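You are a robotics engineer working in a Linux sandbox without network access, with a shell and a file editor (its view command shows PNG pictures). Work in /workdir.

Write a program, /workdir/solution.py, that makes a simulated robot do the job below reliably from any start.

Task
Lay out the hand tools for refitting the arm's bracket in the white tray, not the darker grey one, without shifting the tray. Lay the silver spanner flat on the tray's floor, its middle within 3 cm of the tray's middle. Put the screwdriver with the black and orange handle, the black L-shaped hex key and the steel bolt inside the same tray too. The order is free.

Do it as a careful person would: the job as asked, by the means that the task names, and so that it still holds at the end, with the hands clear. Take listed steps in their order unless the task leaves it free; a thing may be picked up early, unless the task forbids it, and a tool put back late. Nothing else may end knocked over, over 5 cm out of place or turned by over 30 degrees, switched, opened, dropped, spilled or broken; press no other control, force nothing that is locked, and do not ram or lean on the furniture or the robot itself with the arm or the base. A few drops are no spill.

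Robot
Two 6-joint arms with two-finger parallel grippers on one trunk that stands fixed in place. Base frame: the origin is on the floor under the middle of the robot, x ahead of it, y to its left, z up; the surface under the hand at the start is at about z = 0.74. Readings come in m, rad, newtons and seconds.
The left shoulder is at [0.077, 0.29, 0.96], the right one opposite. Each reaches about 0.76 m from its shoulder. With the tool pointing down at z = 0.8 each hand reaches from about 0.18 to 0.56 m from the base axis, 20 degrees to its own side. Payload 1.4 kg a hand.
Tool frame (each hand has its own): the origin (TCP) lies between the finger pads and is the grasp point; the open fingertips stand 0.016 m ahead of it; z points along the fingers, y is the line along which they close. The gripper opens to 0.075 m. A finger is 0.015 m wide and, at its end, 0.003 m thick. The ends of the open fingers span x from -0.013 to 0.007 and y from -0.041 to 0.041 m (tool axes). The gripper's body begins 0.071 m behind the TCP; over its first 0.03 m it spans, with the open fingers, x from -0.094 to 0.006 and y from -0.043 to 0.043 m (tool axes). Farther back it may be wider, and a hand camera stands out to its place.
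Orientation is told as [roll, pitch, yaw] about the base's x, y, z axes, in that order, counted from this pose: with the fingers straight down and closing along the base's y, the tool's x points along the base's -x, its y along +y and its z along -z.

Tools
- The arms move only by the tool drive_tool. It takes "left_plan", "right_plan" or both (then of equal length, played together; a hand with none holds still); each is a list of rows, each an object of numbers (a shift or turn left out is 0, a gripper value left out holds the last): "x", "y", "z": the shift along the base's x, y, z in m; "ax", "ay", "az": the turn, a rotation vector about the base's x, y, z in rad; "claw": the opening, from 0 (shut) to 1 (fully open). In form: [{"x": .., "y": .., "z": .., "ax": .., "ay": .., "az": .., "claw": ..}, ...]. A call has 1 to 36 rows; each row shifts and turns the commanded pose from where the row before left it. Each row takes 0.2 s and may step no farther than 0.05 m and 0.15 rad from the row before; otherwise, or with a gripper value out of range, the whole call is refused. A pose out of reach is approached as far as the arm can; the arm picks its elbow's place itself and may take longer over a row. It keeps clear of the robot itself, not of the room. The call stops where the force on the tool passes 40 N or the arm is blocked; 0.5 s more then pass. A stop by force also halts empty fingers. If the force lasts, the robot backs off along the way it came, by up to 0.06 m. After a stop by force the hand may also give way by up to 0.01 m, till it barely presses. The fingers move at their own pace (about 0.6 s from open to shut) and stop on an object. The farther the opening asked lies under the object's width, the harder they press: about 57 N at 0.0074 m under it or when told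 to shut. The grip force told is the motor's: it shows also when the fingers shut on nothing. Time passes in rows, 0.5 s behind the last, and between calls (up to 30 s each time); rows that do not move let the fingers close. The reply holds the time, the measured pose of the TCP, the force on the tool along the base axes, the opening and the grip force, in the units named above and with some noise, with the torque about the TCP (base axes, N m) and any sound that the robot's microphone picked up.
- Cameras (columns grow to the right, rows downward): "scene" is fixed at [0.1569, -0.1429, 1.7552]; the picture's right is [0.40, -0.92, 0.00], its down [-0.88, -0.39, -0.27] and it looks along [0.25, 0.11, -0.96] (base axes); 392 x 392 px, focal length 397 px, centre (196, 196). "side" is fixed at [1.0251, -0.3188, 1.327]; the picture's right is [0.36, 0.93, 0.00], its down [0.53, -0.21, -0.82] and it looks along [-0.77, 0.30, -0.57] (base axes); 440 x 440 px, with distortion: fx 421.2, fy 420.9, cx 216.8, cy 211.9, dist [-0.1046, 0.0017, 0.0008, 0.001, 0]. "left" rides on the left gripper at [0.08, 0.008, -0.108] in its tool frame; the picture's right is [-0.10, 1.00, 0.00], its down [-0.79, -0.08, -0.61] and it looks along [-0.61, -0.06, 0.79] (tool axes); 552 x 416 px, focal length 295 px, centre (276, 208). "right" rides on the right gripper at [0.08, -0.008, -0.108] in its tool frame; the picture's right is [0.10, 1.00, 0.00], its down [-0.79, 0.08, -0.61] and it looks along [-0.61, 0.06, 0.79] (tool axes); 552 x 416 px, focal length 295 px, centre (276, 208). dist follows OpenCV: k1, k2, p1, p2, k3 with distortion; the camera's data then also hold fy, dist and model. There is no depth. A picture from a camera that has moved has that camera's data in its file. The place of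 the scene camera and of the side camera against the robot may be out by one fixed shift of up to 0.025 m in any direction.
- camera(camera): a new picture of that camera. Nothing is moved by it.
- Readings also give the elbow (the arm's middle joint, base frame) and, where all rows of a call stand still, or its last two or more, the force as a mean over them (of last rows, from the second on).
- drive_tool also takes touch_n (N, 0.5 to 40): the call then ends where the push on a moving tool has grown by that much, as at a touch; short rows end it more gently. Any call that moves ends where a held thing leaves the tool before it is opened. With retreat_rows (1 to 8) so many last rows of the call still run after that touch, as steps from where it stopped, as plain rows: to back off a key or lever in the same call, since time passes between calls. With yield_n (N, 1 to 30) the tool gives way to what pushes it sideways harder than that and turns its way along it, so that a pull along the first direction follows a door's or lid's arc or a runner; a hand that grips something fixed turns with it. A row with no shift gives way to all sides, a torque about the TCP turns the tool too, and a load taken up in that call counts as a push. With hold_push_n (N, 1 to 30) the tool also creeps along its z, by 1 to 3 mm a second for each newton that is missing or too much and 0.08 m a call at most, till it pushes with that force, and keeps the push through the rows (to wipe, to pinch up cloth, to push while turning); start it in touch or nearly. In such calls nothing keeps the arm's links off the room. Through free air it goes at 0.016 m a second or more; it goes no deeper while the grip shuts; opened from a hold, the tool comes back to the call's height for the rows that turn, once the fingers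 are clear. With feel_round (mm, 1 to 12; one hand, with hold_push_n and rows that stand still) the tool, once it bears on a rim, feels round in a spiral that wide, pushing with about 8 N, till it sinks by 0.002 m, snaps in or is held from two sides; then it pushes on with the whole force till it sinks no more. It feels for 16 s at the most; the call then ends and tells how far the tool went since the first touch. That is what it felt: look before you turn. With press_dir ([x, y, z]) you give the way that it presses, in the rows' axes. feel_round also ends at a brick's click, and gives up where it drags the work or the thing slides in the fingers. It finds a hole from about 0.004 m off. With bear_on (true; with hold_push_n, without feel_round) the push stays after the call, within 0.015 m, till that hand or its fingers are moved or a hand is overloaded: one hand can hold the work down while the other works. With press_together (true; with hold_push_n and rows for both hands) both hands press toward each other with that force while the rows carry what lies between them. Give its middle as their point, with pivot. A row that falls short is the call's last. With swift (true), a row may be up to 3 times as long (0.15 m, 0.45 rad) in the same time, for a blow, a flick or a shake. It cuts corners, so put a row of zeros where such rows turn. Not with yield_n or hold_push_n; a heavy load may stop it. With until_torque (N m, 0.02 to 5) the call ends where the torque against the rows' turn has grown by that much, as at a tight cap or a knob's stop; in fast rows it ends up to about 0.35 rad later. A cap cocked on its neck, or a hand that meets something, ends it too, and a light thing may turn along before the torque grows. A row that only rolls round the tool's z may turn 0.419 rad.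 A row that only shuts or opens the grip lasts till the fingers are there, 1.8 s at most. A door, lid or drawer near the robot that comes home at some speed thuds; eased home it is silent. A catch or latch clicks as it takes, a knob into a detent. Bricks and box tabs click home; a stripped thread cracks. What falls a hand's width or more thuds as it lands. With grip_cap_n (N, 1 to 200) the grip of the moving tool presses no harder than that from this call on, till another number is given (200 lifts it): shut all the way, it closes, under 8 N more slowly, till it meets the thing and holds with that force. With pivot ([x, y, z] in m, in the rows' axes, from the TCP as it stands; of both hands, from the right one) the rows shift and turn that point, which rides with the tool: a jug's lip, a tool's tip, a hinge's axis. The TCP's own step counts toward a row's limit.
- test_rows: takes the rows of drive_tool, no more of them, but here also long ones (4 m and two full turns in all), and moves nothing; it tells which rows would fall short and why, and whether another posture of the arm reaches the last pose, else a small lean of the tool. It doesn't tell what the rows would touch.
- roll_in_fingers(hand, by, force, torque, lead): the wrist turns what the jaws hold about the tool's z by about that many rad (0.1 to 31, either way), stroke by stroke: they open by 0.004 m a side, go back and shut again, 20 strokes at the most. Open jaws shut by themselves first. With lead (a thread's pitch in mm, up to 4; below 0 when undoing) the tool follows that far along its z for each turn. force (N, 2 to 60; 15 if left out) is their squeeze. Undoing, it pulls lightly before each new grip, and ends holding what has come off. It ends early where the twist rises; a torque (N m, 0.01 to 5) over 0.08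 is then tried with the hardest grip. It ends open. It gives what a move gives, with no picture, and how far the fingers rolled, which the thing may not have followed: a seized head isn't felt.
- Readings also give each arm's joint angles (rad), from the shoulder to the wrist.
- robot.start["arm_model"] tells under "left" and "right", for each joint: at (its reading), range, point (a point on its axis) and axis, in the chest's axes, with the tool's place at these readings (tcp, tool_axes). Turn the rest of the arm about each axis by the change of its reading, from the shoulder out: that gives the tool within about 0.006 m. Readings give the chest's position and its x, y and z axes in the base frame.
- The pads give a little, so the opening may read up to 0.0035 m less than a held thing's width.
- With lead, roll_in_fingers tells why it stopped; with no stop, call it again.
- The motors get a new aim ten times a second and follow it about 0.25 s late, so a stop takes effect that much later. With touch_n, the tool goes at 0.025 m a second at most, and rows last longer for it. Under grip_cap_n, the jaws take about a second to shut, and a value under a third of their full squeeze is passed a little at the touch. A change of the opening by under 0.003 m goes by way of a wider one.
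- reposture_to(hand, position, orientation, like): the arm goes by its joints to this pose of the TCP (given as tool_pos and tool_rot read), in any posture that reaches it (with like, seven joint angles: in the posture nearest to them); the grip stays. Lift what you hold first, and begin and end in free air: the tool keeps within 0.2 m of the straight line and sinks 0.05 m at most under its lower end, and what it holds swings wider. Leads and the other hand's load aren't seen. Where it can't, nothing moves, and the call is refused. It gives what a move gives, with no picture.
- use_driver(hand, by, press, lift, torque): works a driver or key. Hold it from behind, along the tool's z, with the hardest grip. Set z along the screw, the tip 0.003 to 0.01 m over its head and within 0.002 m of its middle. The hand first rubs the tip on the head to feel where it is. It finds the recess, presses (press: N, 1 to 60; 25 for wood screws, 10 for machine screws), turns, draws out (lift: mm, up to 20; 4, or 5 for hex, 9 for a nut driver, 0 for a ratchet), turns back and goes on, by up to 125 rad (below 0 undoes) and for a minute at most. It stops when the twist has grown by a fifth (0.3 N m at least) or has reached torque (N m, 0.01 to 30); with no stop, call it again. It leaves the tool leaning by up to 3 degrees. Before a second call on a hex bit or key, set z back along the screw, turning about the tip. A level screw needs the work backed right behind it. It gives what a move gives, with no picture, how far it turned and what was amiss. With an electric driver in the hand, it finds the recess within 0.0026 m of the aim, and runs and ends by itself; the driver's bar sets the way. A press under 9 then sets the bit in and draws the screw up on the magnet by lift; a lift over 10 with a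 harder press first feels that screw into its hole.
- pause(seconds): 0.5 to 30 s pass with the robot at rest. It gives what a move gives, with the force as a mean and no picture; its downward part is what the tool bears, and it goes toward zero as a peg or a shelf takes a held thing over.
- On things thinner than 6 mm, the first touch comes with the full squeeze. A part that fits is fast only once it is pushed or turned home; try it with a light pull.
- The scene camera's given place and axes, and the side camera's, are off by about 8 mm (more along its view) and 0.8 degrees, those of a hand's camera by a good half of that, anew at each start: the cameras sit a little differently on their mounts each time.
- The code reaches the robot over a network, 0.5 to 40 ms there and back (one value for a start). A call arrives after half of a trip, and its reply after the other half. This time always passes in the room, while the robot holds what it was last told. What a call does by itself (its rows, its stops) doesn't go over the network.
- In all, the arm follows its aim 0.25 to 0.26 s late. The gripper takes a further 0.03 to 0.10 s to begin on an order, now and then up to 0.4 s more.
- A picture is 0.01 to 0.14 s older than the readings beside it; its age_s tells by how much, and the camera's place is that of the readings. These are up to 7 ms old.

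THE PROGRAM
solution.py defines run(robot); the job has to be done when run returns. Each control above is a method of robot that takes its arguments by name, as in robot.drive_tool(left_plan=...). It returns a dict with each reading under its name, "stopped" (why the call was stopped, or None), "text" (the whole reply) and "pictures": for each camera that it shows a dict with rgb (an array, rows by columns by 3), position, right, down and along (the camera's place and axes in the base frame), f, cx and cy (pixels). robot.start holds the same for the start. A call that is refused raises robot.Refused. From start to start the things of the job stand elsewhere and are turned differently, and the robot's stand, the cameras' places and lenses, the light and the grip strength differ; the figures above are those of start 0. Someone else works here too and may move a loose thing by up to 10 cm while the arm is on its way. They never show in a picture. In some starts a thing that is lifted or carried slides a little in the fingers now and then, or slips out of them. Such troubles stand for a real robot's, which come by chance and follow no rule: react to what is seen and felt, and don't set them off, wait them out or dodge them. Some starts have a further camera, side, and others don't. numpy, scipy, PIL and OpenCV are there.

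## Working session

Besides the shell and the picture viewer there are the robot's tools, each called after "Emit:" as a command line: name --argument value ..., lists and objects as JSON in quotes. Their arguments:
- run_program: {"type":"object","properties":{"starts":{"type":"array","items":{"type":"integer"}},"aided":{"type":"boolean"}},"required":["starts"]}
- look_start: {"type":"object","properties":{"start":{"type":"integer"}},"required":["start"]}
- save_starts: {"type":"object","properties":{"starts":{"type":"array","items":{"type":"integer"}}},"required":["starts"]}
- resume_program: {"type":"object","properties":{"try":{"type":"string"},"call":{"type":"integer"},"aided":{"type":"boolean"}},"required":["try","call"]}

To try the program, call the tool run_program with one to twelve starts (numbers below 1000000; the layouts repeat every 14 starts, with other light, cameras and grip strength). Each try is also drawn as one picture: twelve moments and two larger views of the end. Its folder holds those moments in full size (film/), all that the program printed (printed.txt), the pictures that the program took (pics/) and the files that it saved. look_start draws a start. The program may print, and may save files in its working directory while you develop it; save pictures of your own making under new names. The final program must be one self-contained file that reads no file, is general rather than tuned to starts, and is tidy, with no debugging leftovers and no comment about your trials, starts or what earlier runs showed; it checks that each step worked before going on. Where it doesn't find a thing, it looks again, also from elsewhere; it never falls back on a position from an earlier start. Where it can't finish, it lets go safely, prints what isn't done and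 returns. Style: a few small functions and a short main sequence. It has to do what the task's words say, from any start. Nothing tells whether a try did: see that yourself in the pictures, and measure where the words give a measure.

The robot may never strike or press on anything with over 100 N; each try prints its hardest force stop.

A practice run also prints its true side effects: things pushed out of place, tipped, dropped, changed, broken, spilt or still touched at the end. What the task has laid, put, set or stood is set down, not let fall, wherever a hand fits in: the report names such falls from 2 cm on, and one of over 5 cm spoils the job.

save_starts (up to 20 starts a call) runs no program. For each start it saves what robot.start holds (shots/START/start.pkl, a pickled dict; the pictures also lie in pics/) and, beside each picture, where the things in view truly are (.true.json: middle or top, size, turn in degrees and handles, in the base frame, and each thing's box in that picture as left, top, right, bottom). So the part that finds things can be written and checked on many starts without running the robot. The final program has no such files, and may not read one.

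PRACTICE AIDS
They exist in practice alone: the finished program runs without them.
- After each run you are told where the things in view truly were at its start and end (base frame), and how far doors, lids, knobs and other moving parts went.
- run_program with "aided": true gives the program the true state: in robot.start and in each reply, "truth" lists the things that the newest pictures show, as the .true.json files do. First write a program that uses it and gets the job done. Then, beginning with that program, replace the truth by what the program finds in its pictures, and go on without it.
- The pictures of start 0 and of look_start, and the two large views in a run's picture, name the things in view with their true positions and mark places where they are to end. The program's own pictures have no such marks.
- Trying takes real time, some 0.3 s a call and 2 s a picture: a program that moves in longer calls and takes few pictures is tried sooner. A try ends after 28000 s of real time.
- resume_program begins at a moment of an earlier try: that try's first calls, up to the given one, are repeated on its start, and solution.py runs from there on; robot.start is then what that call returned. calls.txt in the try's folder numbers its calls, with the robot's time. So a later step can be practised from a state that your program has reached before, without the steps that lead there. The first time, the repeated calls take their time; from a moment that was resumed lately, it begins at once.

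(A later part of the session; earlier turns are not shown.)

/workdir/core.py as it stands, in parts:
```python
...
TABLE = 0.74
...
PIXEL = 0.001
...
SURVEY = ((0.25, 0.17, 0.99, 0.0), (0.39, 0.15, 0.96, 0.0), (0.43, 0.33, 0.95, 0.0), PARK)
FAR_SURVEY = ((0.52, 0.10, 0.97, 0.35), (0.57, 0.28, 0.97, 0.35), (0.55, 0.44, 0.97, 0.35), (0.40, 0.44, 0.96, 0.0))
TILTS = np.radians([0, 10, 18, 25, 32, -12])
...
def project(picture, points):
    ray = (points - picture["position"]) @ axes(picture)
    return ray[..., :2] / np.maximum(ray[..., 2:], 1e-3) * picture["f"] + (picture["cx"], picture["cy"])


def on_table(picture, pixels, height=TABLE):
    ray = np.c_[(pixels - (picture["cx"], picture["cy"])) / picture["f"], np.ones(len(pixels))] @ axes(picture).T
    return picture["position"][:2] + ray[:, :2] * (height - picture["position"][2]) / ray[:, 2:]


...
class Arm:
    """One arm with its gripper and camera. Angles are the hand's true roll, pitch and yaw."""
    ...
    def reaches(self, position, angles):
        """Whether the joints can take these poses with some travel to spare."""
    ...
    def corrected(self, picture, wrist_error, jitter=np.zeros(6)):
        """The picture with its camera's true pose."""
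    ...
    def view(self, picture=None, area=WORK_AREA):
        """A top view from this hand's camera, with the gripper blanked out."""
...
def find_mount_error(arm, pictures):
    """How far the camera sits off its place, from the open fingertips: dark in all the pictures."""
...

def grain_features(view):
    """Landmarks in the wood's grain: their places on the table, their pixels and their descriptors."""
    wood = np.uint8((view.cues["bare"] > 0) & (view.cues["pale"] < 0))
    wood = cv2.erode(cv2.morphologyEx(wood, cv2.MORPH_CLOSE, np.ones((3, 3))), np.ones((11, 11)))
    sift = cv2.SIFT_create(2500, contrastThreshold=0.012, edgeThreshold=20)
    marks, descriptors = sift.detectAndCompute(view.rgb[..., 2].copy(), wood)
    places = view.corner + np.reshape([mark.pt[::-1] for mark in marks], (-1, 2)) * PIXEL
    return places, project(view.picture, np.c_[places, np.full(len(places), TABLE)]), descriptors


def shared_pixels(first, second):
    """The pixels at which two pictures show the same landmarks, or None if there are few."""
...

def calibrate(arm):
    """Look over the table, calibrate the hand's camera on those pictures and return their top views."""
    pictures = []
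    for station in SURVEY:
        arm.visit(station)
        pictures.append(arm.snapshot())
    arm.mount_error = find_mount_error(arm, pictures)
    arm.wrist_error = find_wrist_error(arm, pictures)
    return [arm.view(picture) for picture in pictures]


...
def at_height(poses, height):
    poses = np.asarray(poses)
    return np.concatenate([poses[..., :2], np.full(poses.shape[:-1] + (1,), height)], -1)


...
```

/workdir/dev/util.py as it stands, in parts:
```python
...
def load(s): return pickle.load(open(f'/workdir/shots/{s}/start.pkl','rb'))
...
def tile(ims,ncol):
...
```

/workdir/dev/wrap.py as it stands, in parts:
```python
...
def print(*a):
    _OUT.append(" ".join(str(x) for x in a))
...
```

```bash
cd /workdir && cat dev/wrap.py; echo ------; cat dev/t1.py; echo ------; cat dev/util.py; echo -----; cat solution.py; echo ----; cat dev/cal.py
```

```text
# ---- development logging
import pickle as _pickle, traceback as _tb, time as _time
np.set_printoptions(precision=4, suppress=True, linewidth=200)
_run, _print, _LOG, _OUT, _JOB = run, print, [], [], []
_NAMES = {"cross screwdriver": "screwdriver", "hex key": "hex key", "bolt": "bolt", "spanner": "spanner", "white tray": "tray"}
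def print(*a):
    _OUT.append(" ".join(str(x) for x in a))
_init = Job.__init__
def _newinit(self, robot):
    _init(self, robot); _JOB.append(self)
Job.__init__ = _newinit
class _Robot:
    def __init__(s, r): s.r, s.start, s.Refused, s.last, s.n = r, r.start, r.Refused, {}, 0
    def __getattr__(s, name):
        def call(**k):
            out = getattr(s.r, name)(**k); s.n += 1
            tr = {_NAMES[t["name"]]: t for t in out.get("truth", []) if t["name"] in _NAMES and "centre" in t}
            job = _JOB[0]
            if name == "drive_tool":
                h = "left" if "left_plan" in k else "right"; rows = k[h + "_plan"]
                d = [round(sum(r.get(a, 0) for r in rows), 4) for a in "xyz"]
                if any(rows) :
                    print("   #%d t%.1f" % (s.n, out["time_s"]), h[0], len(rows), d, {a: b for a, b in k.items() if "plan" not in a}, rows[0].get("claw", ""), "->", out[h + "_tool_pos"], out[h + "_tool_rot"], "F", out[h + "_ft_force"], "op", out[h + "_opening"], out[h + "_gripper_force"], (out["stopped"] or "")[:110], [l for l in out["text"].split("\n") if "sound" in l or "short" in l or "heard" in l] or "")
            if name == "camera":
                c = k["camera"]; arm = [a for a in job.arms if a.name == c]
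                _LOG.append(dict(n=s.n, cam=c, pic=out["pictures"][c], truth=tr, tray=job.tray, poses={t.name: p for t, p in job.poses.items()},
                                 arm=arm and dict(mount_error=arm[0].mount_error, wrist_error=arm[0].wrist_error, opening=arm[0].opening, position=arm[0].position)))
                print("   #%d picture %d %s" % (s.n, len(_LOG) - 1, c))
            for n, t in tr.items():
                o = s.last.get(n)
                if o is None or np.abs(np.subtract(o["centre"], t["centre"])).max() > 0.0015 or abs(o["yaw"] - t["yaw"]) > 1.5 or abs(o["tilt"] - t["tilt"]) > 1.5:
                    print("      TRUE", n, t["centre"], "yaw", t["yaw"], "tilt", t["tilt"], t["foot_top_z"]); s.last[n] = t
            return out
        return call
def run(robot):
    t0 = _time.process_time()
    try:
        _run(_Robot(robot))
    except Exception:
        print(_tb.format_exc()); _print(_tb.format_exc())
    cal = {a.name: (a.mount_error, a.wrist_error) for a in _JOB[0].arms}
    print("cal", {k: (v[0] * 1000, np.degrees(v[1])) for k, v in cal.items()}, "cpu", _time.process_time() - t0)
    _pickle.dump(dict(log=_LOG, cal=cal), open("log.pkl", "wb"))
    open("trace.txt", "w").write("\n".join(_OUT) + "\n")
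    _print([l for l in _OUT if "done" in l][-1:])
------
import sys,time; sys.path.insert(0,'/workdir'); sys.path.insert(0,'/workdir/dev')
from util import load,truth,tile,pickle
t=time.time(); from core import *; print('import',time.time()-t)
np.set_printoptions(precision=3,suppress=True,linewidth=200)
class Rb: pass
for s in(1,4,6):
    log=pickle.load(open(f'runs/004_start{s}/log.pkl','rb')); r=Rb(); r.start=load(s)
    for c in('right','left'):
        a=Arm(r,c); pics=[x['pictures'][c] for t,cc,x in log if cc==c]; pics=[pics[i] for i in(14,11,10,5)]
        t=time.time(); a.mount_error=find_mount_error(a,pics); a.wrist_error=find_wrist_error(a,pics); print(s,c,a.mount_error*1000,np.degrees(a.wrist_error),time.time()-t)
for st in SURVEY+FAR_SURVEY: print(st,a.reaches(np.array(st[:3]),np.array([0,-st[3],0])))
------
import pickle, numpy as np, cv2, json, glob
def load(s): return pickle.load(open(f'/workdir/shots/{s}/start.pkl','rb'))
def truth(s):
    th={}
    for f in glob.glob(f'/workdir/shots/{s}/pics/*.true.json'):
        for t in json.load(open(f))['things']:
            if 'centre' in t and 'size' in t: th[t['name']]=t
    return th
def project(p,P):
    d=np.asarray(P,float)-p['position']
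    z=d@p['along']; x=d@p['right']/z; y=d@p['down']/z
    if 'dist' in p:
        k1,k2,p1,p2,k3=p['dist']; r2=x*x+y*y; k=1+k1*r2+k2*r2**2+k3*r2**3
        x,y=x*k+2*p1*x*y+p2*(r2+2*x*x), y*k+p1*(r2+2*y*y)+2*p2*x*y
    u=p['cx']+p['f']*x; v=p['cy']+p.get('fy',p['f'])*y
    return np.stack([np.where(z>0,u,-1),np.where(z>0,v,-1)],-1)
def ortho(p,x0=0.1,x1=0.8,y0=-0.6,y1=0.55,res=0.0015,z=0.74):
    X,Y=np.meshgrid(np.arange(x0,x1,res),np.arange(y0,y1,res),indexing='ij')
    uv=project(p,np.stack([X,Y,np.full_like(X,z)],-1)).astype(np.float32)-0.5
    return cv2.remap(p['rgb'],uv[...,0],uv[...,1],cv2.INTER_LINEAR)
def rect(t):
    a=np.radians(t['yaw']); u=np.array([np.cos(a),np.sin(a)]); v=np.array([-u[1],u[0]]); c=np.array(t['centre'][:2]); L,W=t['size'][0]/2,t['size'][1]/2
    return np.array([c+u*L+v*W,c+u*L-v*W,c-u*L-v*W,c-u*L+v*W])
def tile(ims,ncol):
    H=max(i.shape[0] for i in ims);W=max(i.shape[1] for i in ims)
    nr=(len(ims)+ncol-1)//ncol
    M=np.zeros((nr*H,ncol*W,3),np.uint8)
    for k,i in enumerate(ims):
        if i.ndim==2: i=np.dstack([i]*3)
        M[k//ncol*H:k//ncol*H+i.shape[0],k%ncol*W:k%ncol*W+i.shape[1]]=i
    return M
-----
import numpy as np, pickle, time
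from scipy.spatial.transform import Rotation as R
D=np.diag([-1.,1,-1])
def run(robot):
    log=[]
    st={h:[np.array(robot.start[h+'_tool_pos']),R.from_euler('xyz',robot.start[h+'_tool_rot'])] for h in('left','right')}
    def go(h,p,rpy,claw=None,**k):
        p=np.array(p,float); Q=R.from_euler('xyz',rpy)
        dp=p-st[h][0]; dr=(Q*st[h][1].inv()).as_rotvec()
        n=int(max(np.linalg.norm(dp)/0.04,np.linalg.norm(dr)/0.14))+1
        row=dict(zip(['x','y','z','ax','ay','az'],map(float,np.r_[dp,dr]/n)))
        if claw is not None: row['claw']=claw
        r=robot.drive_tool(**{h+'_plan':[row]*n+[{}]*2},**k); st[h]=[p,Q]
        if r['stopped']: print(h,p,rpy,r['stopped'])
        return r
    def cam(c,tag):
        r=robot.camera(camera=c); log.append((tag,c,r)); return r
    go('left',[0.25,0.33,0.98],[0,0,0]); go('right',[0.27,-0.33,0.98],[0,0,0])
    cam('scene','park')
    for h,s in(('right',-1),('left',1)):
        for p,rpy in [([0.30,0.25,0.98],[0,0,0]),([0.30,0.25,0.88],[0,0,0]),([0.35,0.25,0.84],[0,0,0]),([0.35,0.25,0.86],[0,0,1.0]),([0.35,0.25,0.86],[0,0,-1.2]),
                      ([0.42,0.30,0.95],[0,0,0]),([0.45,0.30,0.86],[0,0,0]),([0.52,0.28,0.88],[0,-0.4,0]),([0.60,0.28,0.88],[0,-0.5,0]),
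                      ([0.52,0.03,0.90],[0,-0.4,-0.5]),([0.42,0.05,0.95],[0,0,-0.5]),([0.33,0.05,0.95],[0,0,0]),([0.33,0.05,0.85],[0,0,0]),([0.33,0.0,0.85],[0,0,-1.5]),([0.25,0.33,0.98],[0,0,0])]:
            go(h,[p[0],s*p[1],p[2]],[0,rpy[1],s*rpy[2]]); cam(h,str((p,rpy)))
    pickle.dump(log,open('log.pkl','wb'))
----
import sys,time; sys.path.insert(0,'/workdir/dev')
from util import *
from scipy.optimize import least_squares
from scipy.spatial.transform import Rotation
import itertools
np.set_printoptions(precision=1,suppress=True,linewidth=200)
TABLE=0.74
def mount(side):
    along=np.array([0.6095,-0.0597*side,-0.7905]); right=np.array([0.0975*side,0.9952,0])
    return np.array([-0.08,0.008*side,0.1076]),np.column_stack([right,np.cross(along,right),along])
def axes(p): return np.column_stack([p['right'],p['down'],p['along']])
def finger_mask(pics):
    red=np.max([cv2.GaussianBlur(p['rgb'][...,0],(3,3),0) for p in pics],0)
    dark=cv2.morphologyEx(np.uint8(red<0.5*np.median(red[:130])),cv2.MORPH_OPEN,np.ones((3,3)))
    labels=cv2.connectedComponents(dark)[1]
    return labels==np.bincount(labels[dark>0]).argmax()
def mount_shift(side,mask,p):
    seen=[]
    for a,c in((120,272),(280,432)):
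        v,u=np.nonzero(mask[:,a:c]); seen.append((a+u[v<=v.min()+2].mean()+.5,v.min()))
    pos,M=mount(side); tips=np.array([[-.006,-.039,-.0135],[-.006,.039,-.0135]])
    def f(x):
        d=(tips-pos-x)@M; return (d[:,:2]/d[:,2:]*p['f']+[p['cx'],p['cy']]-seen).ravel()
    return least_squares(f,np.zeros(3)).x
def correct(p,side,shift,turn):
    pos,M=mount(side); A=axes(p)@M.T; tcp=p['position']-A@pos; A=A@Rotation.from_rotvec(turn).as_matrix()
    r,d,a=(A@M).T
    return dict(p,position=tcp+A@(pos+shift),right=r,down=d,along=a)
def back(p,uv,z):
    d=np.c_[(uv-[p['cx'],p['cy']])/p['f'],np.ones(len(uv))]@axes(p).T
    return (p['position']+d*((z-p['position'][2])/d[:,2:]))[:,:2]
def calibrate(side,pics,verbose=True):
    mask=finger_mask(pics); shift=mount_shift(side,mask,pics[0])
    F=[]; res=0.001
    for p in pics:
        p=correct(p,side,shift,np.zeros(3))
        x0,y0=p['position'][:2]+[0,-0.35]
        o=ortho(p,x0,x0+.45,y0,y0+.7,res); of=o.astype(float)+1
        wood=np.uint8((of[...,2]/of[...,0]<0.8)&(of[...,1]/of[...,0]>0.62)&(of[...,0]>80))
        wood=cv2.erode(cv2.morphologyEx(wood,cv2.MORPH_CLOSE,np.ones((3,3))),np.ones((13,13)))
        kp,de=cv2.SIFT_create(2000,contrastThreshold=0.015,edgeThreshold=20).detectAndCompute(o[...,2].copy(),wood)
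        xy=np.array([[x0+k.pt[1]*res,y0+k.pt[0]*res,0.74] for k in kp]); F.append((xy[:,:2],project(p,xy),de))
    pairs=[]
    for i,j in itertools.combinations(range(len(pics)),2):
        near=np.uint8(np.linalg.norm(F[i][0][:,None]-F[j][0],axis=2)<0.05)
        m=cv2.BFMatcher().knnMatch(F[i][2],F[j][2],k=2,mask=near)
        m=np.array([(k[0].queryIdx,k[0].trainIdx) for k in m if len(k)==2 and k[0].distance<0.7*k[1].distance])
        if len(m)<20: continue
        H,inl=cv2.findHomography(F[i][0][m[:,0]],F[j][0][m[:,1]],cv2.RANSAC,0.001)
        if H is None or inl.sum()<20: continue
        m=m[inl.ravel()>0]; pairs.append((i,j,F[i][1][m[:,0]],F[j][1][m[:,1]]))
    def f(x):
        P=[correct(p,side,shift,x[:3]) for p in pics]
        return np.concatenate([(back(P[i],a,x[3])-back(P[j],b,x[3])).ravel()*1000/np.sqrt(len(a)) for i,j,a,b in pairs])
    s=least_squares(f,[0,0,0,TABLE])
    if verbose: print(side,'shift',shift*1000,'turn',np.degrees(s.x[:3]),'table %.4f'%s.x[3],[len(p[2]) for p in pairs],'rms mm %.2f'%np.sqrt(2*s.cost/len(pairs)))
    return shift,s.x[:3],mask
if __name__=='__main__':
    rows=[]
    for s in(1,4,6):
        log=pickle.load(open(f'runs/004_start{s}/log.pkl','rb')); th=truth(s)
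        for c,side in(('right',-1),('left',1)):
            pics=[r['pictures'][c] for t,cc,r in log if cc==c]
            t=time.time(); shift,turn,mask=calibrate(side,[pics[i] for i in(14,0,5,10)]); print(time.time()-t)
            for n in (('spanner','hex key') if side<0 else ('cross screwdriver','bolt')):
                T=th[n]; a=np.radians(T['yaw']); best=None
                for p in pics:
                    p=correct(p,side,shift,turn); A,B=np.meshgrid(np.arange(-.12,.12,.0004),np.arange(-.03,.03,.0004))
                    P=np.array(T['centre'])+A[...,None]*[np.cos(a),np.sin(a),0]+B[...,None]*[-np.sin(a),np.cos(a),0]
                    uv=project(p,P).astype(np.float32)-.5
                    vis=cv2.remap(np.uint8(~mask),uv[...,0],uv[...,1],0)
                    sel=abs(A)<T['size'][0]/2+.005
                    sc=vis[sel].mean()*10+(p['position'][2]-.74)/np.linalg.norm(p['position']-T['centre'])-np.linalg.norm(p['position']-T['centre'])
                    if best is None or sc>best[0]: best=(sc,cv2.remap(p['rgb'],uv[...,0],uv[...,1],cv2.INTER_CUBIC)[:,:,::-1].copy())
                im=best[1]
                for x in range(0,600,25):
                    for y in range(0,150,25): cv2.circle(im,(x,y),1 if (x,y)!=(300,75) else 3,(255,255,0) if (x-300)%125 else (0,0,255),-1)
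                rows.append(im)
    cv2.imwrite('dev/m1.png',tile([rows[4*k+i] for i in range(4) for k in range(3)],3))
```

```bash
cd /workdir && cat > dev/t2.py <<'E'
import sys,time; sys.path.insert(0,'/workdir'); sys.path.insert(0,'/workdir/dev')
from util import load,truth,tile,pickle
from core import *
np.set_printoptions(precision=3,suppress=True,linewidth=200)
class Rb: pass
ims=[]
for s in(1,6):
    log=pickle.load(open(f'runs/004_start{s}/log.pkl','rb')); r=Rb(); r.start=load(s)
    for c in('right','left'):
        a=Arm(r,c); pics=[x['pictures'][c] for t,cc,x in log if cc==c]; pics=[pics[i] for i in(14,11,10,5,0)]
        a.mount_error=find_mount_error(a,pics)
        V=[a.view(p) for p in pics]
        F=[grain_features(v) for v in V]
        print(s,c,[len(f[0]) for f in F],[(i,j,None if (p:=shared_pixels(F[i],F[j])) is None else len(p[0])) for i,j in itertools.combinations(range(5),2)])
        if s==1:
            for v,f in zip(V[:3],F):
                im=v.rgb[...,::-1].copy(); im[~v.seen]//=3
                for p in (f[0]-v.corner)/PIXEL: cv2.circle(im,(int(p[1]),int(p[0])),2,(255,0,0),-1)
                ims.append(cv2.resize(im,None,fx=.6,fy=.6))
cv2.imwrite('dev/m1.png',tile(ims,2))
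E
python3 dev/t2.py
```

```text
1 right [621, 240, 233, 198, 386] [(0, 1, None), (0, 2, None), (0, 3, None), (0, 4, 37), (1, 2, None), (1, 3, None), (1, 4, None), (2, 3, None), (2, 4, None), (3, 4, None)]
1 left [697, 375, 15, 203, 678] [(0, 1, None), (0, 2, None), (0, 3, None), (0, 4, 66), (1, 2, None), (1, 3, None), (1, 4, None), (2, 3, None), (2, 4, None), (3, 4, None)]
6 right [515, 186, 26, 103, 431] [(0, 1, None), (0, 2, None), (0, 3, None), (0, 4, 85), (1, 2, None), (1, 3, None), (1, 4, None), (2, 3, None), (2, 4, None), (3, 4, None)]
6 left [497, 278, 34, 206, 557] [(0, 1, None), (0, 2, None), (0, 3, None), (0, 4, 91), (1, 2, None), (1, 3, None), (1, 4, 21), (2, 3, None), (2, 4, None), (3, 4, 23)]
```

View /workdir/dev/m1.png

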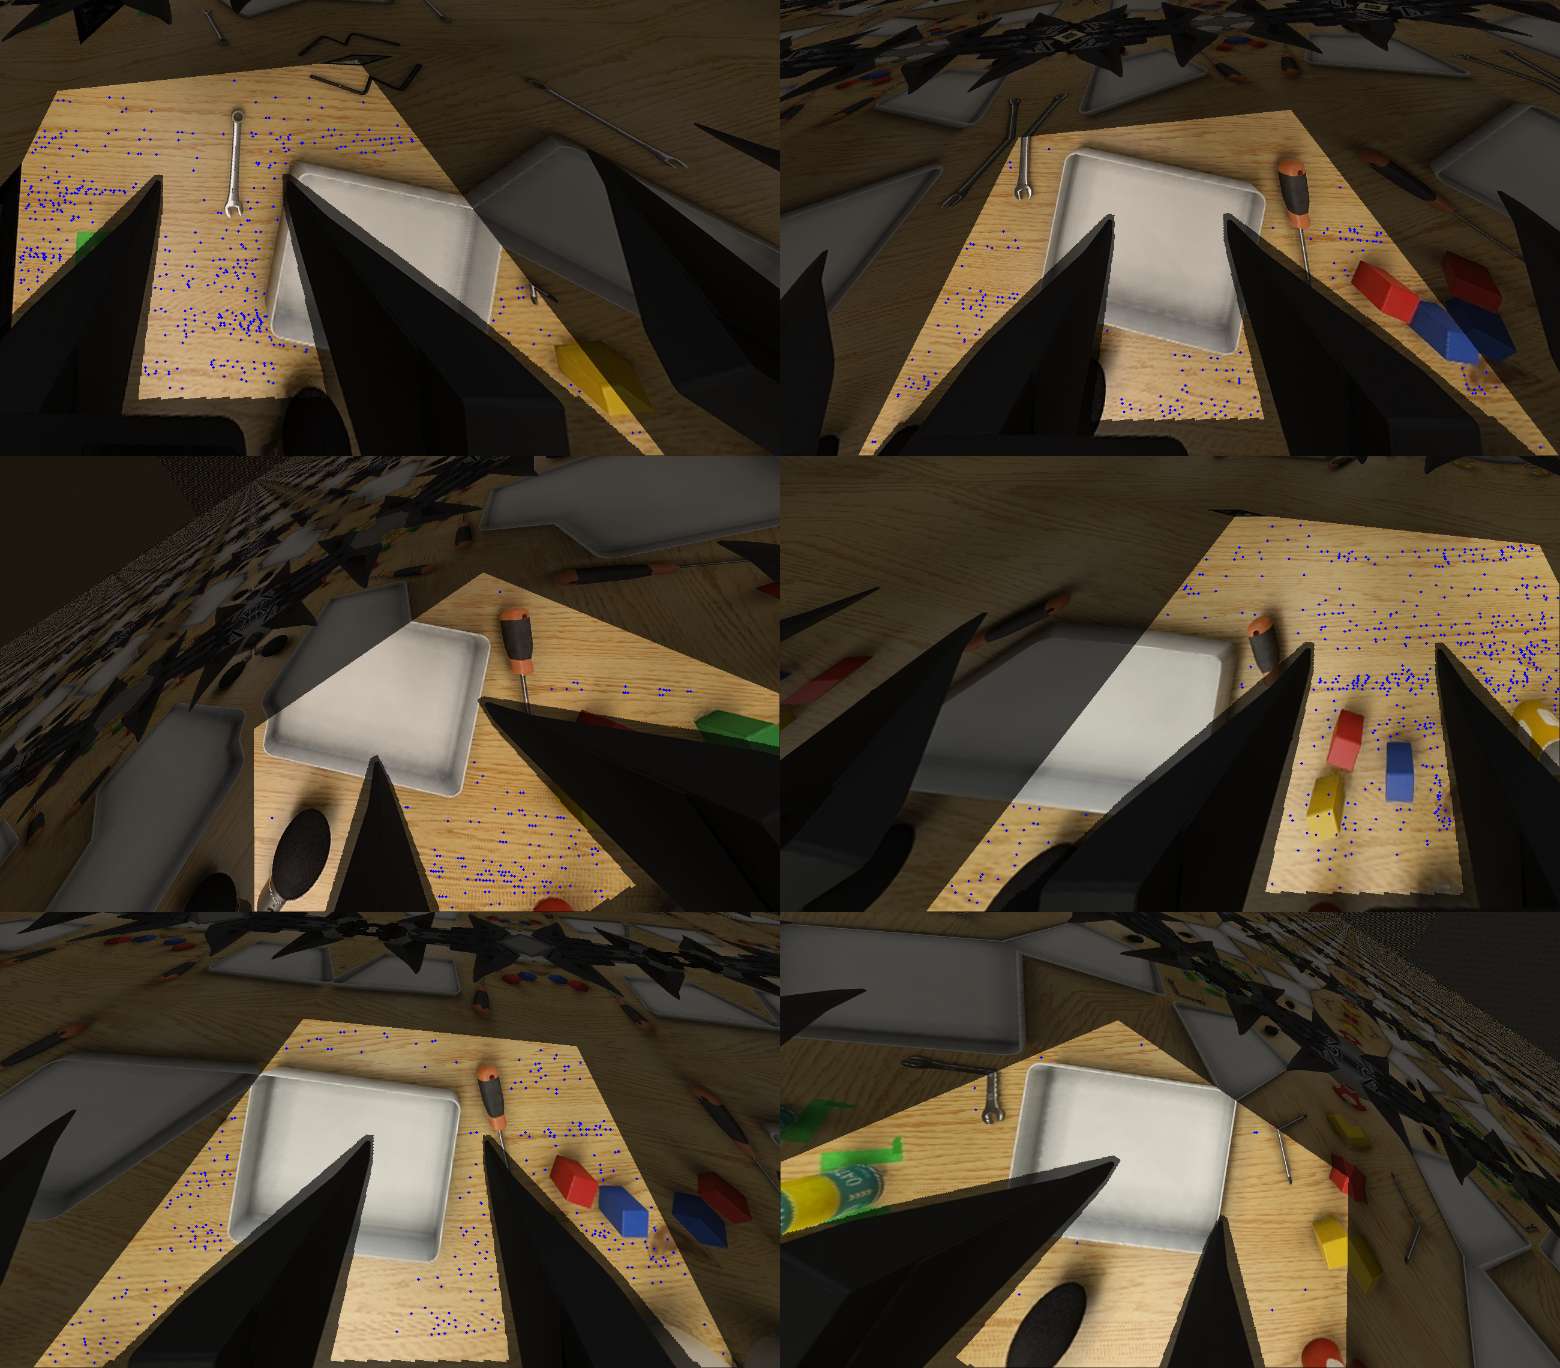

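```bash
cd /workdir && cat > dev/t3.py <<'E'
import sys,time; sys.path.insert(0,'/workdir'); sys.path.insert(0,'/workdir/dev')
from util import load,truth,tile,pickle
import core
from core import *
np.set_printoptions(precision=2,suppress=True,linewidth=200)
class Rb: pass
def grain(view):
    wood = np.uint8((view.cues["bare"] > 0) & (view.cues["pale"] < 0))
    wood = cv2.erode(cv2.morphologyEx(wood, cv2.MORPH_CLOSE, np.ones((3, 3))), np.ones((35, 35)),borderValue=0)
    blue = np.float32(view.rgb[..., 2])
    return cv2.GaussianBlur(blue,(0,0),S1) - cv2.GaussianBlur(blue, (0, 0), S2), wood
def shared(v1,v2):
    (a,wa),(b,wb)=grain(v1),grain(v2)
    H,W=16,40
    pairs=[]
    for i,j in np.argwhere((wa&wb)[60:-60:14,60:-60:14])*14+60:
        m=cv2.matchTemplate(b[i-H-W:i+H+W+1,j-H-W:j+H+W+1],a[i-H:i+H+1,j-H:j+H+1],cv2.TM_CCOEFF_NORMED)
        _,best,_,(dj,di)=cv2.minMaxLoc(m)
        if best>0.6: pairs.append((i,j,i+di-W,j+dj-W))
    if len(pairs)<10: return None
    pairs=np.float32(pairs)
    ok=cv2.findHomography(pairs[:,:2],pairs[:,2:],cv2.RANSAC,1.5)[1].ravel()>0
    if ok.sum()<10: return None
    shared.n=len(pairs)
    return [project(v.picture,at_height(v.corner+p[ok]*PIXEL,TABLE)) for v,p in((v1,pairs[:,:2]),(v2,pairs[:,2:]))]
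def wrist(arm,pictures):
    V=[arm.view(p) for p in pictures]
    links=[(i,j,shared(V[i],V[j])) for i,j in itertools.combinations(range(len(V)),2)]
    def misfit(unknown):
        jitter = unknown[3:].reshape(-1, 6)
        cameras = [arm.corrected(picture, unknown[:3], row) for picture, row in zip(pictures, jitter)]
        gaps = [(on_table(cameras[i], pixels[0]) - on_table(cameras[j], pixels[1])).ravel() / 0.001
                for i, j, pixels in links if pixels]
        return np.concatenate(gaps + [unknown[:3] / 0.05, (jitter / np.repeat([0.007, 0.003], 3)).ravel()])
    f=least_squares(misfit, np.zeros(3 + 6 * len(pictures)),loss='soft_l1')
    return f.x[:3],[0 if p is None else len(p[0]) for _,_,p in links],f.cost
ref={(1,'right'):[-1.3,1.4,2.4],(1,'left'):[1.1,1.3,-.5],(4,'right'):[-.5,0,3],(4,'left'):[-.3,-.7,-1.5],(6,'right'):[1.3,-1.6,1.4],(6,'left'):[-.4,.7,1.8]}
if __name__=='__main__':
  for S1,S2,idx in((0.8,3,(14,11,10,5)),(0.8,3,(14,0,5,11)),(1.2,5,(14,0,5,11))):
    for s in(1,4,6):
        log=pickle.load(open(f'runs/004_start{s}/log.pkl','rb')); r=Rb(); r.start=load(s)
        for c in('right','left'):
            a=Arm(r,c); pics=[x['pictures'][c] for t,cc,x in log if cc==c]; pics=[pics[i] for i in idx]
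            a.mount_error=find_mount_error(a,pics); t=time.time()
            w,n,cost=wrist(a,pics)
            print(s,c,np.degrees(w),np.degrees(w)-ref[s,c],n,round(cost),round(time.time()-t,1))
    print()
E
python3 dev/t3.py
```

```text
1 right [-1.51  1.57  3.24] [-0.21  0.17  0.84] [39, 0, 167, 53, 44, 15] 91 1.1
1 left [ 1.05  1.25 -0.93] [-0.05 -0.05 -0.43] [114, 18, 202, 62, 98, 53] 101 1.1
4 right [-0.63  0.04  3.24] [-0.13  0.04  0.24] [175, 34, 255, 119, 165, 15] 176 1.2
4 left [-0.18 -0.63 -1.53] [ 0.12  0.07 -0.03] [154, 22, 242, 142, 118, 0] 121 1.2
6 right [ 1.14 -1.55  1.14] [-0.16  0.05 -0.26] [112, 18, 177, 122, 82, 21] 112 1.2
6 left [-0.48  0.97  1.55] [-0.08  0.27 -0.25] [178, 12, 272, 86, 140, 15] 132 1.1

1 right [-1.27  1.47  3.05] [0.03 0.07 0.65] [334, 160, 37, 143, 51, 48] 198 1.4
1 left [ 1.03  1.03 -0.82] [-0.07 -0.27 -0.32] [435, 203, 111, 214, 150, 93] 215 1.4
4 right [-0.35 -0.22  3.2 ] [ 0.15 -0.22  0.2 ] [309, 255, 175, 246, 216, 167] 254 1.3
4 left [-0.36 -0.72 -1.36] [-0.06 -0.02  0.14] [349, 241, 151, 200, 174, 117] 219 1.2
6 right [ 1.3  -1.72  0.92] [-0.   -0.12 -0.48] [445, 177, 112, 196, 147, 80] 231 1.3
6 left [-0.62  0.68  1.74] [-0.22 -0.02 -0.06] [453, 272, 178, 284, 197, 141] 250 1.3

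1 right [-1.31  1.16  2.92] [-0.01 -0.24  0.52] [337, 199, 44, 168, 56, 53] 180 1.3
1 left [ 0.94  1.28 -0.75] [-0.16 -0.02 -0.25] [456, 221, 108, 223, 144, 96] 208 1.5
4 right [-0.43 -0.04  3.15] [ 0.07 -0.04  0.15] [329, 256, 177, 263, 220, 170] 249 1.3
4 left [-0.43 -0.79 -1.28] [-0.13 -0.09  0.22] [353, 253, 151, 207, 168, 118] 211 1.3
6 right [ 1.4  -1.7   0.95] [ 0.1  -0.1  -0.45] [434, 195, 120, 198, 164, 86] 243 1.5
6 left [-0.68  0.69  1.66] [-0.28 -0.01 -0.14] [431, 296, 179, 290, 203, 143] 254 1.5
```

```bash
cd /workdir && cat > dev/t4.py <<'E'
import sys,time; sys.path.insert(0,'/workdir'); sys.path.insert(0,'/workdir/dev')
from util import load
from core import *
np.set_printoptions(precision=3,suppress=True,linewidth=200)
st=load(0); m=st['arm_model']['left']
print(m if not isinstance(m,dict) else {k:v for k,v in m.items()})
for s in range(14): print(s,load(s)['chest position'], load(s)['left_tool_pos'], load(s)['right_tool_pos'])
E
python3 dev/t4.py
```

```text
{'at': [0.53931, 0.26407, 0.0, 1.57813, 1.29643, 1.56329, 0.53459], 'range': [[-2.58309, 3.01942], [-1.53589, 2.05949], [0.0, 0.0], [0.03491, 3.05433], [-1.53589, 1.53589], [0.03491, 3.10669], [-2.05949, 2.05949]], 'point': [[0.06, 0.3, -0.0409], [0.0771, 0.2897, 0.0], [0.0771, 0.2897, 0.0], [0.1363, 0.2543, 0.2549], [0.3526, 0.1248, 0.247], [0.3867, 0.1045, 0.1731], [0.3527, 0.1245, 0.1377]], 'axis': [[0.0, 0.0, -1.0], [0.5136, 0.858, 0.0], [0.0, 0.0, 0.0], [0.5136, 0.858, 0.0], [0.5136, 0.858, 0.0], [0.858, -0.5136, 0.0029], [0.0014, 0.008, 1.0]], 'slides': [False, False, False, False, False, False, False], 'tcp': [0.3086, 0.1236, 0.0067], 'tool_axes': [[-1.0, 0.0048, 0.0013], [0.0048, 1.0, -0.008], [-0.0014, -0.008, -1.0]]}
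0 [-0.0001, 0.0, 0.9601] [0.3086, 0.1236, 0.9667] [0.3019, -0.1355, 0.9661]
1 [0.0001, 0.0001, 0.9599] [0.2655, 0.0668, 0.9671] [0.3295, -0.2165, 0.9926]
2 [-0.0, 0.0001, 0.9602] [0.3051, 0.1372, 1.0079] [0.3162, -0.1053, 0.9673]
3 [0.0, -0.0002, 0.96] [0.3023, 0.1374, 0.9669] [0.2701, -0.4508, 1.0205]
4 [-0.0001, 0.0, 0.9599] [0.2712, 0.0366, 0.9673] [0.2246, -0.5065, 0.9659]
5 [0.0, -0.0, 0.9599] [0.2741, 0.0049, 0.968] [0.3124, -0.2393, 1.024]
6 [0.0001, 0.0002, 0.9598] [0.2678, 0.0504, 0.967] [0.2971, -0.1521, 0.9663]
7 [-0.0, 0.0, 0.9601] [0.2579, 0.0919, 1.0095] [0.2908, -0.1604, 0.9961]
8 [-0.0, -0.0001, 0.9599] [0.2681, 0.0583, 0.9669] [0.2394, -0.4883, 0.9902]
9 [-0.0, 0.0001, 0.96] [0.3024, 0.1424, 0.9666] [0.2643, -0.4626, 0.9653]
10 [-0.0001, 0.0001, 0.9599] [0.3216, 0.0913, 0.9668] [0.2455, -0.4829, 0.9977]
11 [0.0001, 0.0, 0.9599] [0.3119, 0.116, 0.9669] [0.2501, -0.4784, 0.9643]
12 [-0.0001, -0.0, 0.9599] [0.3481, 0.185, 0.9664] [0.3189, -0.0884, 0.9663]
13 [-0.0002, 0.0, 0.96] [0.2676, 0.0469, 0.9674] [0.2921, -0.1616, 1.0134]
```

```bash
cd /workdir && cat > dev/t4.py <<'E'
import sys,time; sys.path.insert(0,'/workdir'); sys.path.insert(0,'/workdir/dev')
from util import load
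from core import *
np.set_printoptions(precision=3,suppress=True,linewidth=200)
st=load(0); m=st['arm_model']['left']
def fk(q):
    p=np.array(m['tcp']); A=np.array(m['tool_axes']).T
    for k in range(6,-1,-1):
        if k==2: continue
        ax=np.array(m['axis'][k]); R=Rotation.from_rotvec(ax/np.linalg.norm(ax)*(q[k]-m['at'][k])).as_matrix()
        p=m['point'][k]+R@(p-m['point'][k]); A=R@A
    return p+[0,0,.96],A@np.diag([-1,1,-1])
class Rb: start=st
a=Arm(Rb,'left')
def ik(self,position,angles):
        hand = Rotation.from_euler("xyz", angles).as_matrix()
        centre, out, link = self.wrist(position, hand)
        lean = np.arctan2(link[..., 2, 0], (link[..., 0] * out).sum(-1))
        far = (centre * out).sum(-1) - 0.02 - 0.074 * np.sin(lean)
        high = centre[..., 2] + 0.074 * np.cos(lean)
        bend = np.arccos(np.clip((far ** 2 + high ** 2 - 0.264 ** 2 - 0.2524 ** 2) / (2 * 0.264 * 0.2524), -1, 1))
        shoulder = np.arctan2(far, high) - np.arctan2(0.2524 * np.sin(bend), 0.264 + 0.2524 * np.cos(bend))
        pitch = np.pi - lean - shoulder - bend - 0.24
        roll = np.arccos(np.clip((hand[..., 0] * link[..., 0]).sum(-1), -1, 1))
        return np.array([shoulder,bend+.24,pitch,roll])
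rng=np.random.default_rng(0)
if __name__=='__main__':
  for i in range(8):
    q=np.array(m['at'])+rng.normal(size=7)*.3*[1,1,0,1,1,1,3]
    p,A=fk(q); print(q[[1,3,4,6]],ik(a,p,Rotation.from_matrix(A).as_euler('xyz')),p)
  for st_ in ((.52,.1,.97,.35),(.57,.28,.97,.35),(.5,.1,.93,.45),(.57,.28,.92,.5),(.55,.44,.92,.5),(.6,.28,.88,.5))+SURVEY: print(st_,ik(a,np.array(st_[:3]),np.array([0,-st_[3],0])))
  for z in (.756,.826):
   for tilt in (0,10,18,25,32):
    for yaw in (0,1.57,-1.57):
        xs=np.arange(.1,.8,.005); P=np.c_[xs,xs*0+.3,xs*0+z]
        ok=a.reaches(P,np.tile([0,-np.radians(tilt),yaw],(len(xs),1))); print(z,tilt,yaw,xs[ok][[0,-1]],end=' | ')
    print()
E
python3 dev/t4.py
```

```text
[0.224 1.61  1.136 1.708] [0.224 1.61  1.136 1.708] [0.363 0.071 0.972]
[0.053 1.391 1.309 0.338] [0.052 1.391 1.309 0.338] [ 0.179 -0.003  1.121]
[0.044 1.483 1.42  0.419] [0.044 1.484 1.42  0.419] [0.342 0.286 1.053]
[ 0.065  1.849  1.325 -0.295] [0.064 1.849 1.325 0.295] [0.169 0.104 0.964]
[0.33  1.515 1.249 0.728] [0.33  1.516 1.249 0.728] [0.368 0.165 0.957]
[0.068 1.813 1.744 1.897] [0.067 1.814 1.745 1.897] [0.161 0.097 1.011]
[0.498 1.484 1.734 2.156] [0.498 1.484 1.734 2.156] [0.278 0.102 0.94 ]
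[0.371 1.577 1.493 0.89 ] [0.371 1.577 1.494 0.89 ] [0.147 0.021 0.975]
(0.52, 0.1, 0.97, 0.35) [0.903 0.55  1.367 0.4  ]
(0.57, 0.28, 0.97, 0.35) [0.981 0.405 1.406 0.038]
(0.5, 0.1, 0.93, 0.45) [0.614 1.233 0.886 0.416]
(0.57, 0.28, 0.92, 0.5) [0.66  1.215 0.766 0.037]
(0.55, 0.44, 0.92, 0.5) [0.67  1.197 0.794 0.267]
(0.6, 0.28, 0.88, 0.5) [0.82  1.103 0.72  0.035]
(0.25, 0.17, 0.99, 0.0) [-0.018  1.803  1.356  0.507]
(0.39, 0.15, 0.96, 0.0) [0.518 1.249 1.375 0.381]
(0.43, 0.33, 0.95, 0.0) [0.572 1.206 1.364 0.072]
(0.27, 0.36, 0.99, 0.0) [-0.043  1.827  1.357  0.232]
0.756 0 0 [0.22 0.54] | 0.756 0 1.57 [0.235 0.58 ] | 0.756 0 -1.57 [0.235 0.58 ] | 
0.756 10 0 [0.24 0.58] | 0.756 10 1.57 [0.24 0.58] | 0.756 10 -1.57 [0.24 0.58] | 
0.756 18 0 [0.275 0.615] | 0.756 18 1.57 [0.24 0.58] | 0.756 18 -1.57 [0.24 0.58] | 
0.756 25 0 [0.305 0.645] | 0.756 25 1.57 [0.23 0.58] | 0.756 25 -1.57 [0.23 0.58] | 
0.756 32 0 [0.335 0.675] | 0.756 32 1.57 [0.24  0.575] | 0.756 32 -1.57 [0.24  0.575] | 
0.826 0 0 [0.22 0.53] | 0.826 0 1.57 [0.2  0.57] | 0.826 0 -1.57 [0.2  0.57] | 
0.826 10 0 [0.24 0.57] | 0.826 10 1.57 [0.2  0.57] | 0.826 10 -1.57 [0.2  0.57] | 
0.826 18 0 [0.25  0.605] | 0.826 18 1.57 [0.2  0.57] | 0.826 18 -1.57 [0.2  0.57] | 
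0.826 25 0 [0.27  0.635] | 0.826 25 1.57 [0.195 0.57 ] | 0.826 25 -1.57 [0.195 0.57 ] | 
0.826 32 0 [0.305 0.665] | 0.826 32 1.57 [0.24  0.565] | 0.826 32 -1.57 [0.24  0.565] | 
```

```bash
cd /workdir && python3 - <<'E'
s=open('core.py').read()
a=s.index('def grain_features(view):'); b=s.index('def calibrate(arm):')
new='''def grain(view):
    """The view's fine texture, and the places around which it is all wood."""
    wood = np.uint8((view.cues["bare"] > 0) & (view.cues["pale"] < 0))
    wood = cv2.erode(cv2.morphologyEx(wood, cv2.MORPH_CLOSE, np.ones((3, 3))), np.ones((35, 35)))
    blue = np.float32(view.rgb[..., 2])
    return cv2.GaussianBlur(blue, (0, 0), 1) - cv2.GaussianBlur(blue, (0, 0), 4), wood


def shared_pixels(first, second):
    """The pixels at which the pictures of two views show the same grain, or None if there are few."""
    (texture, wood), (other, other_wood), pairs = grain(first), grain(second), []
    for i, j in np.argwhere((wood & other_wood)[60:-60:14, 60:-60:14]) * 14 + 60:
        window, patch = other[i - 56:i + 57, j - 56:j + 57], texture[i - 16:i + 17, j - 16:j + 17]
        _, best, _, (dj, di) = cv2.minMaxLoc(cv2.matchTemplate(window, patch, cv2.TM_CCOEFF_NORMED))
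        if best > 0.6:
            pairs.append(((i, j), (i + di - 40, j + dj - 40)))
    if len(pairs) < 15:
        return None
    places = first.corner + np.array(pairs) * PIXEL
    places = places[cv2.findHomography(places[:, 0], places[:, 1], cv2.RANSAC, 0.0015)[1].ravel() > 0]
    pixels = [project(view.picture, at_height(places[:, k], TABLE)) for k, view in enumerate((first, second))]
    return pixels if len(places) >= 15 else None


def find_wrist_error(arm, pictures):
    """The turn of the hand against its readings that makes the pictures agree on the table's grain."""
    views = [arm.view(picture) for picture in pictures]
    links = [(i, j, shared_pixels(views[i], views[j])) for i, j in itertools.combinations(range(len(views)), 2)]

    def misfit(unknown):
        jitter = unknown[3:].reshape(-1, 6)
        cameras = [arm.corrected(picture, unknown[:3], row) for picture, row in zip(pictures, jitter)]
        gaps = [(on_table(cameras[i], pixels[0]) - on_table(cameras[j], pixels[1])).ravel() / 0.001
                for i, j, pixels in links if pixels]
        return np.concatenate(gaps + [unknown[:3] / 0.05, (jitter / np.repeat([0.007, 0.003], 3)).ravel()])
    return least_squares(misfit, np.zeros(3 + 6 * len(pictures)), loss="soft_l1").x[:3]


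'''
s=s[:a]+new+s[b:]
s=s.replace("FAR_SURVEY = ((0.52, 0.10, 0.97, 0.35), (0.57, 0.28, 0.97, 0.35), (0.55, 0.44, 0.97, 0.35), (0.40, 0.44, 0.96, 0.0))","FAR_SURVEY = ((0.50, 0.10, 0.93, 0.45), (0.57, 0.28, 0.92, 0.5), (0.55, 0.42, 0.92, 0.5), (0.40, 0.42, 0.96, 0.0))")
open('core.py','w').write(s)
E
cat core.py dev/wrap.py > solution.py; python3 dev/t1.py
```

```text
import 1.1531944274902344
1 right [ 6.142 -1.204  0.38 ] [-1.276  1.573  3.229] 1.1160757541656494
1 left [-2.098 -0.022  1.468] [ 1.072  1.213 -0.908] 1.1687564849853516
4 right [2.816 1.003 4.906] [-0.584 -0.223  3.336] 1.1464736461639404
4 left [12.821 -3.219 -7.871] [-0.29  -0.631 -1.513] 1.124182939529419
6 right [-0.421  1.008 -3.14 ] [ 1.256 -1.671  1.14 ] 1.1988489627838135
6 left [ 1.537  2.426 -3.526] [-0.523  0.947  1.53 ] 1.1720819473266602
(0.25, 0.17, 0.99, 0.0) True
(0.39, 0.15, 0.96, 0.0) True
(0.43, 0.33, 0.95, 0.0) True
(0.27, 0.36, 0.99, 0.0) True
(0.5, 0.1, 0.93, 0.45) True
(0.57, 0.28, 0.92, 0.5) True
(0.55, 0.42, 0.92, 0.5) True
(0.4, 0.42, 0.96, 0.0) True
```

Emit:
run_program --starts '[0]' --aided true

```text
start 0: the program ran to its end; ended at 682 s after 532 calls; force stops 0; side effects: hex key was dropped, not set down; spanner was let fall 3 cm into its place; cross screwdriver was let fall 3 cm into its place; hex key was let fall 6 cm into its place; bolt was let fall 4 cm into its place; picture: runs/005_start0/film.png
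truly, at the start (base frame, m): spanner middle [0.459, -0.34, 0.744], turned 0.0 degrees; white tray top [0.495, 0.017, 0.743], turned 90.0 degrees; cross screwdriver middle [0.377, 0.291, 0.755], turned -22.0 degrees; white tray middle [0.495, 0.017, 0.757], turned 90.0 degrees; hex key middle [0.268, -0.066, 0.742], turned 162.0 degrees; bolt middle [0.303, 0.147, 0.749], turned 44.0 degrees; red wooden block middle [0.53, 0.27, 0.76], turned -110.0 degrees; yellow wooden block middle [0.63, 0.24, 0.76], turned -76.0 degrees; blue wooden block middle [0.58, 0.35, 0.76], turned -93.0 degrees; green wooden block middle [0.52, 0.45, 0.76], turned -59.0 degrees
truly, at the end (base frame, m): spanner middle [0.452, -0.015, 0.748], turned 70.0 degrees; white tray top [0.496, 0.016, 0.743], turned 90.0 degrees; cross screwdriver middle [0.561, 0.016, 0.759], turned 74.0 degrees; white tray middle [0.496, 0.016, 0.757], turned 90.0 degrees; hex key middle [0.579, 0.068, 0.746], turned -82.0 degrees; bolt middle [0.553, 0.083, 0.753], turned 90.0 degrees; green wooden block middle [0.52, 0.45, 0.76], turned -59.0 degrees; red wooden block middle [0.53, 0.27, 0.76], turned -110.0 degrees; small cup middle [0.539, -0.488, 0.78], turned -110.0 degrees; blue wooden block middle [0.58, 0.35, 0.76], turned -93.0 degrees; yellow corn tub middle [0.53, 0.57, 0.768], turned -60.0 degrees; yellow wooden block middle [0.63, 0.24, 0.76], turned -76.0 degrees
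truly, parts that move: yellow pole clamp slides from -547 (shut) to 514 (open) mm: -0 at the start, -0 to -0 on the way, -0 at the end; microphone mute button slides from 0 (shut) to 2 (open) mm: -0 at the start, -0 to -0 on the way, -0 at the end
["not done: ['spanner', 'screwdriver']"]
```

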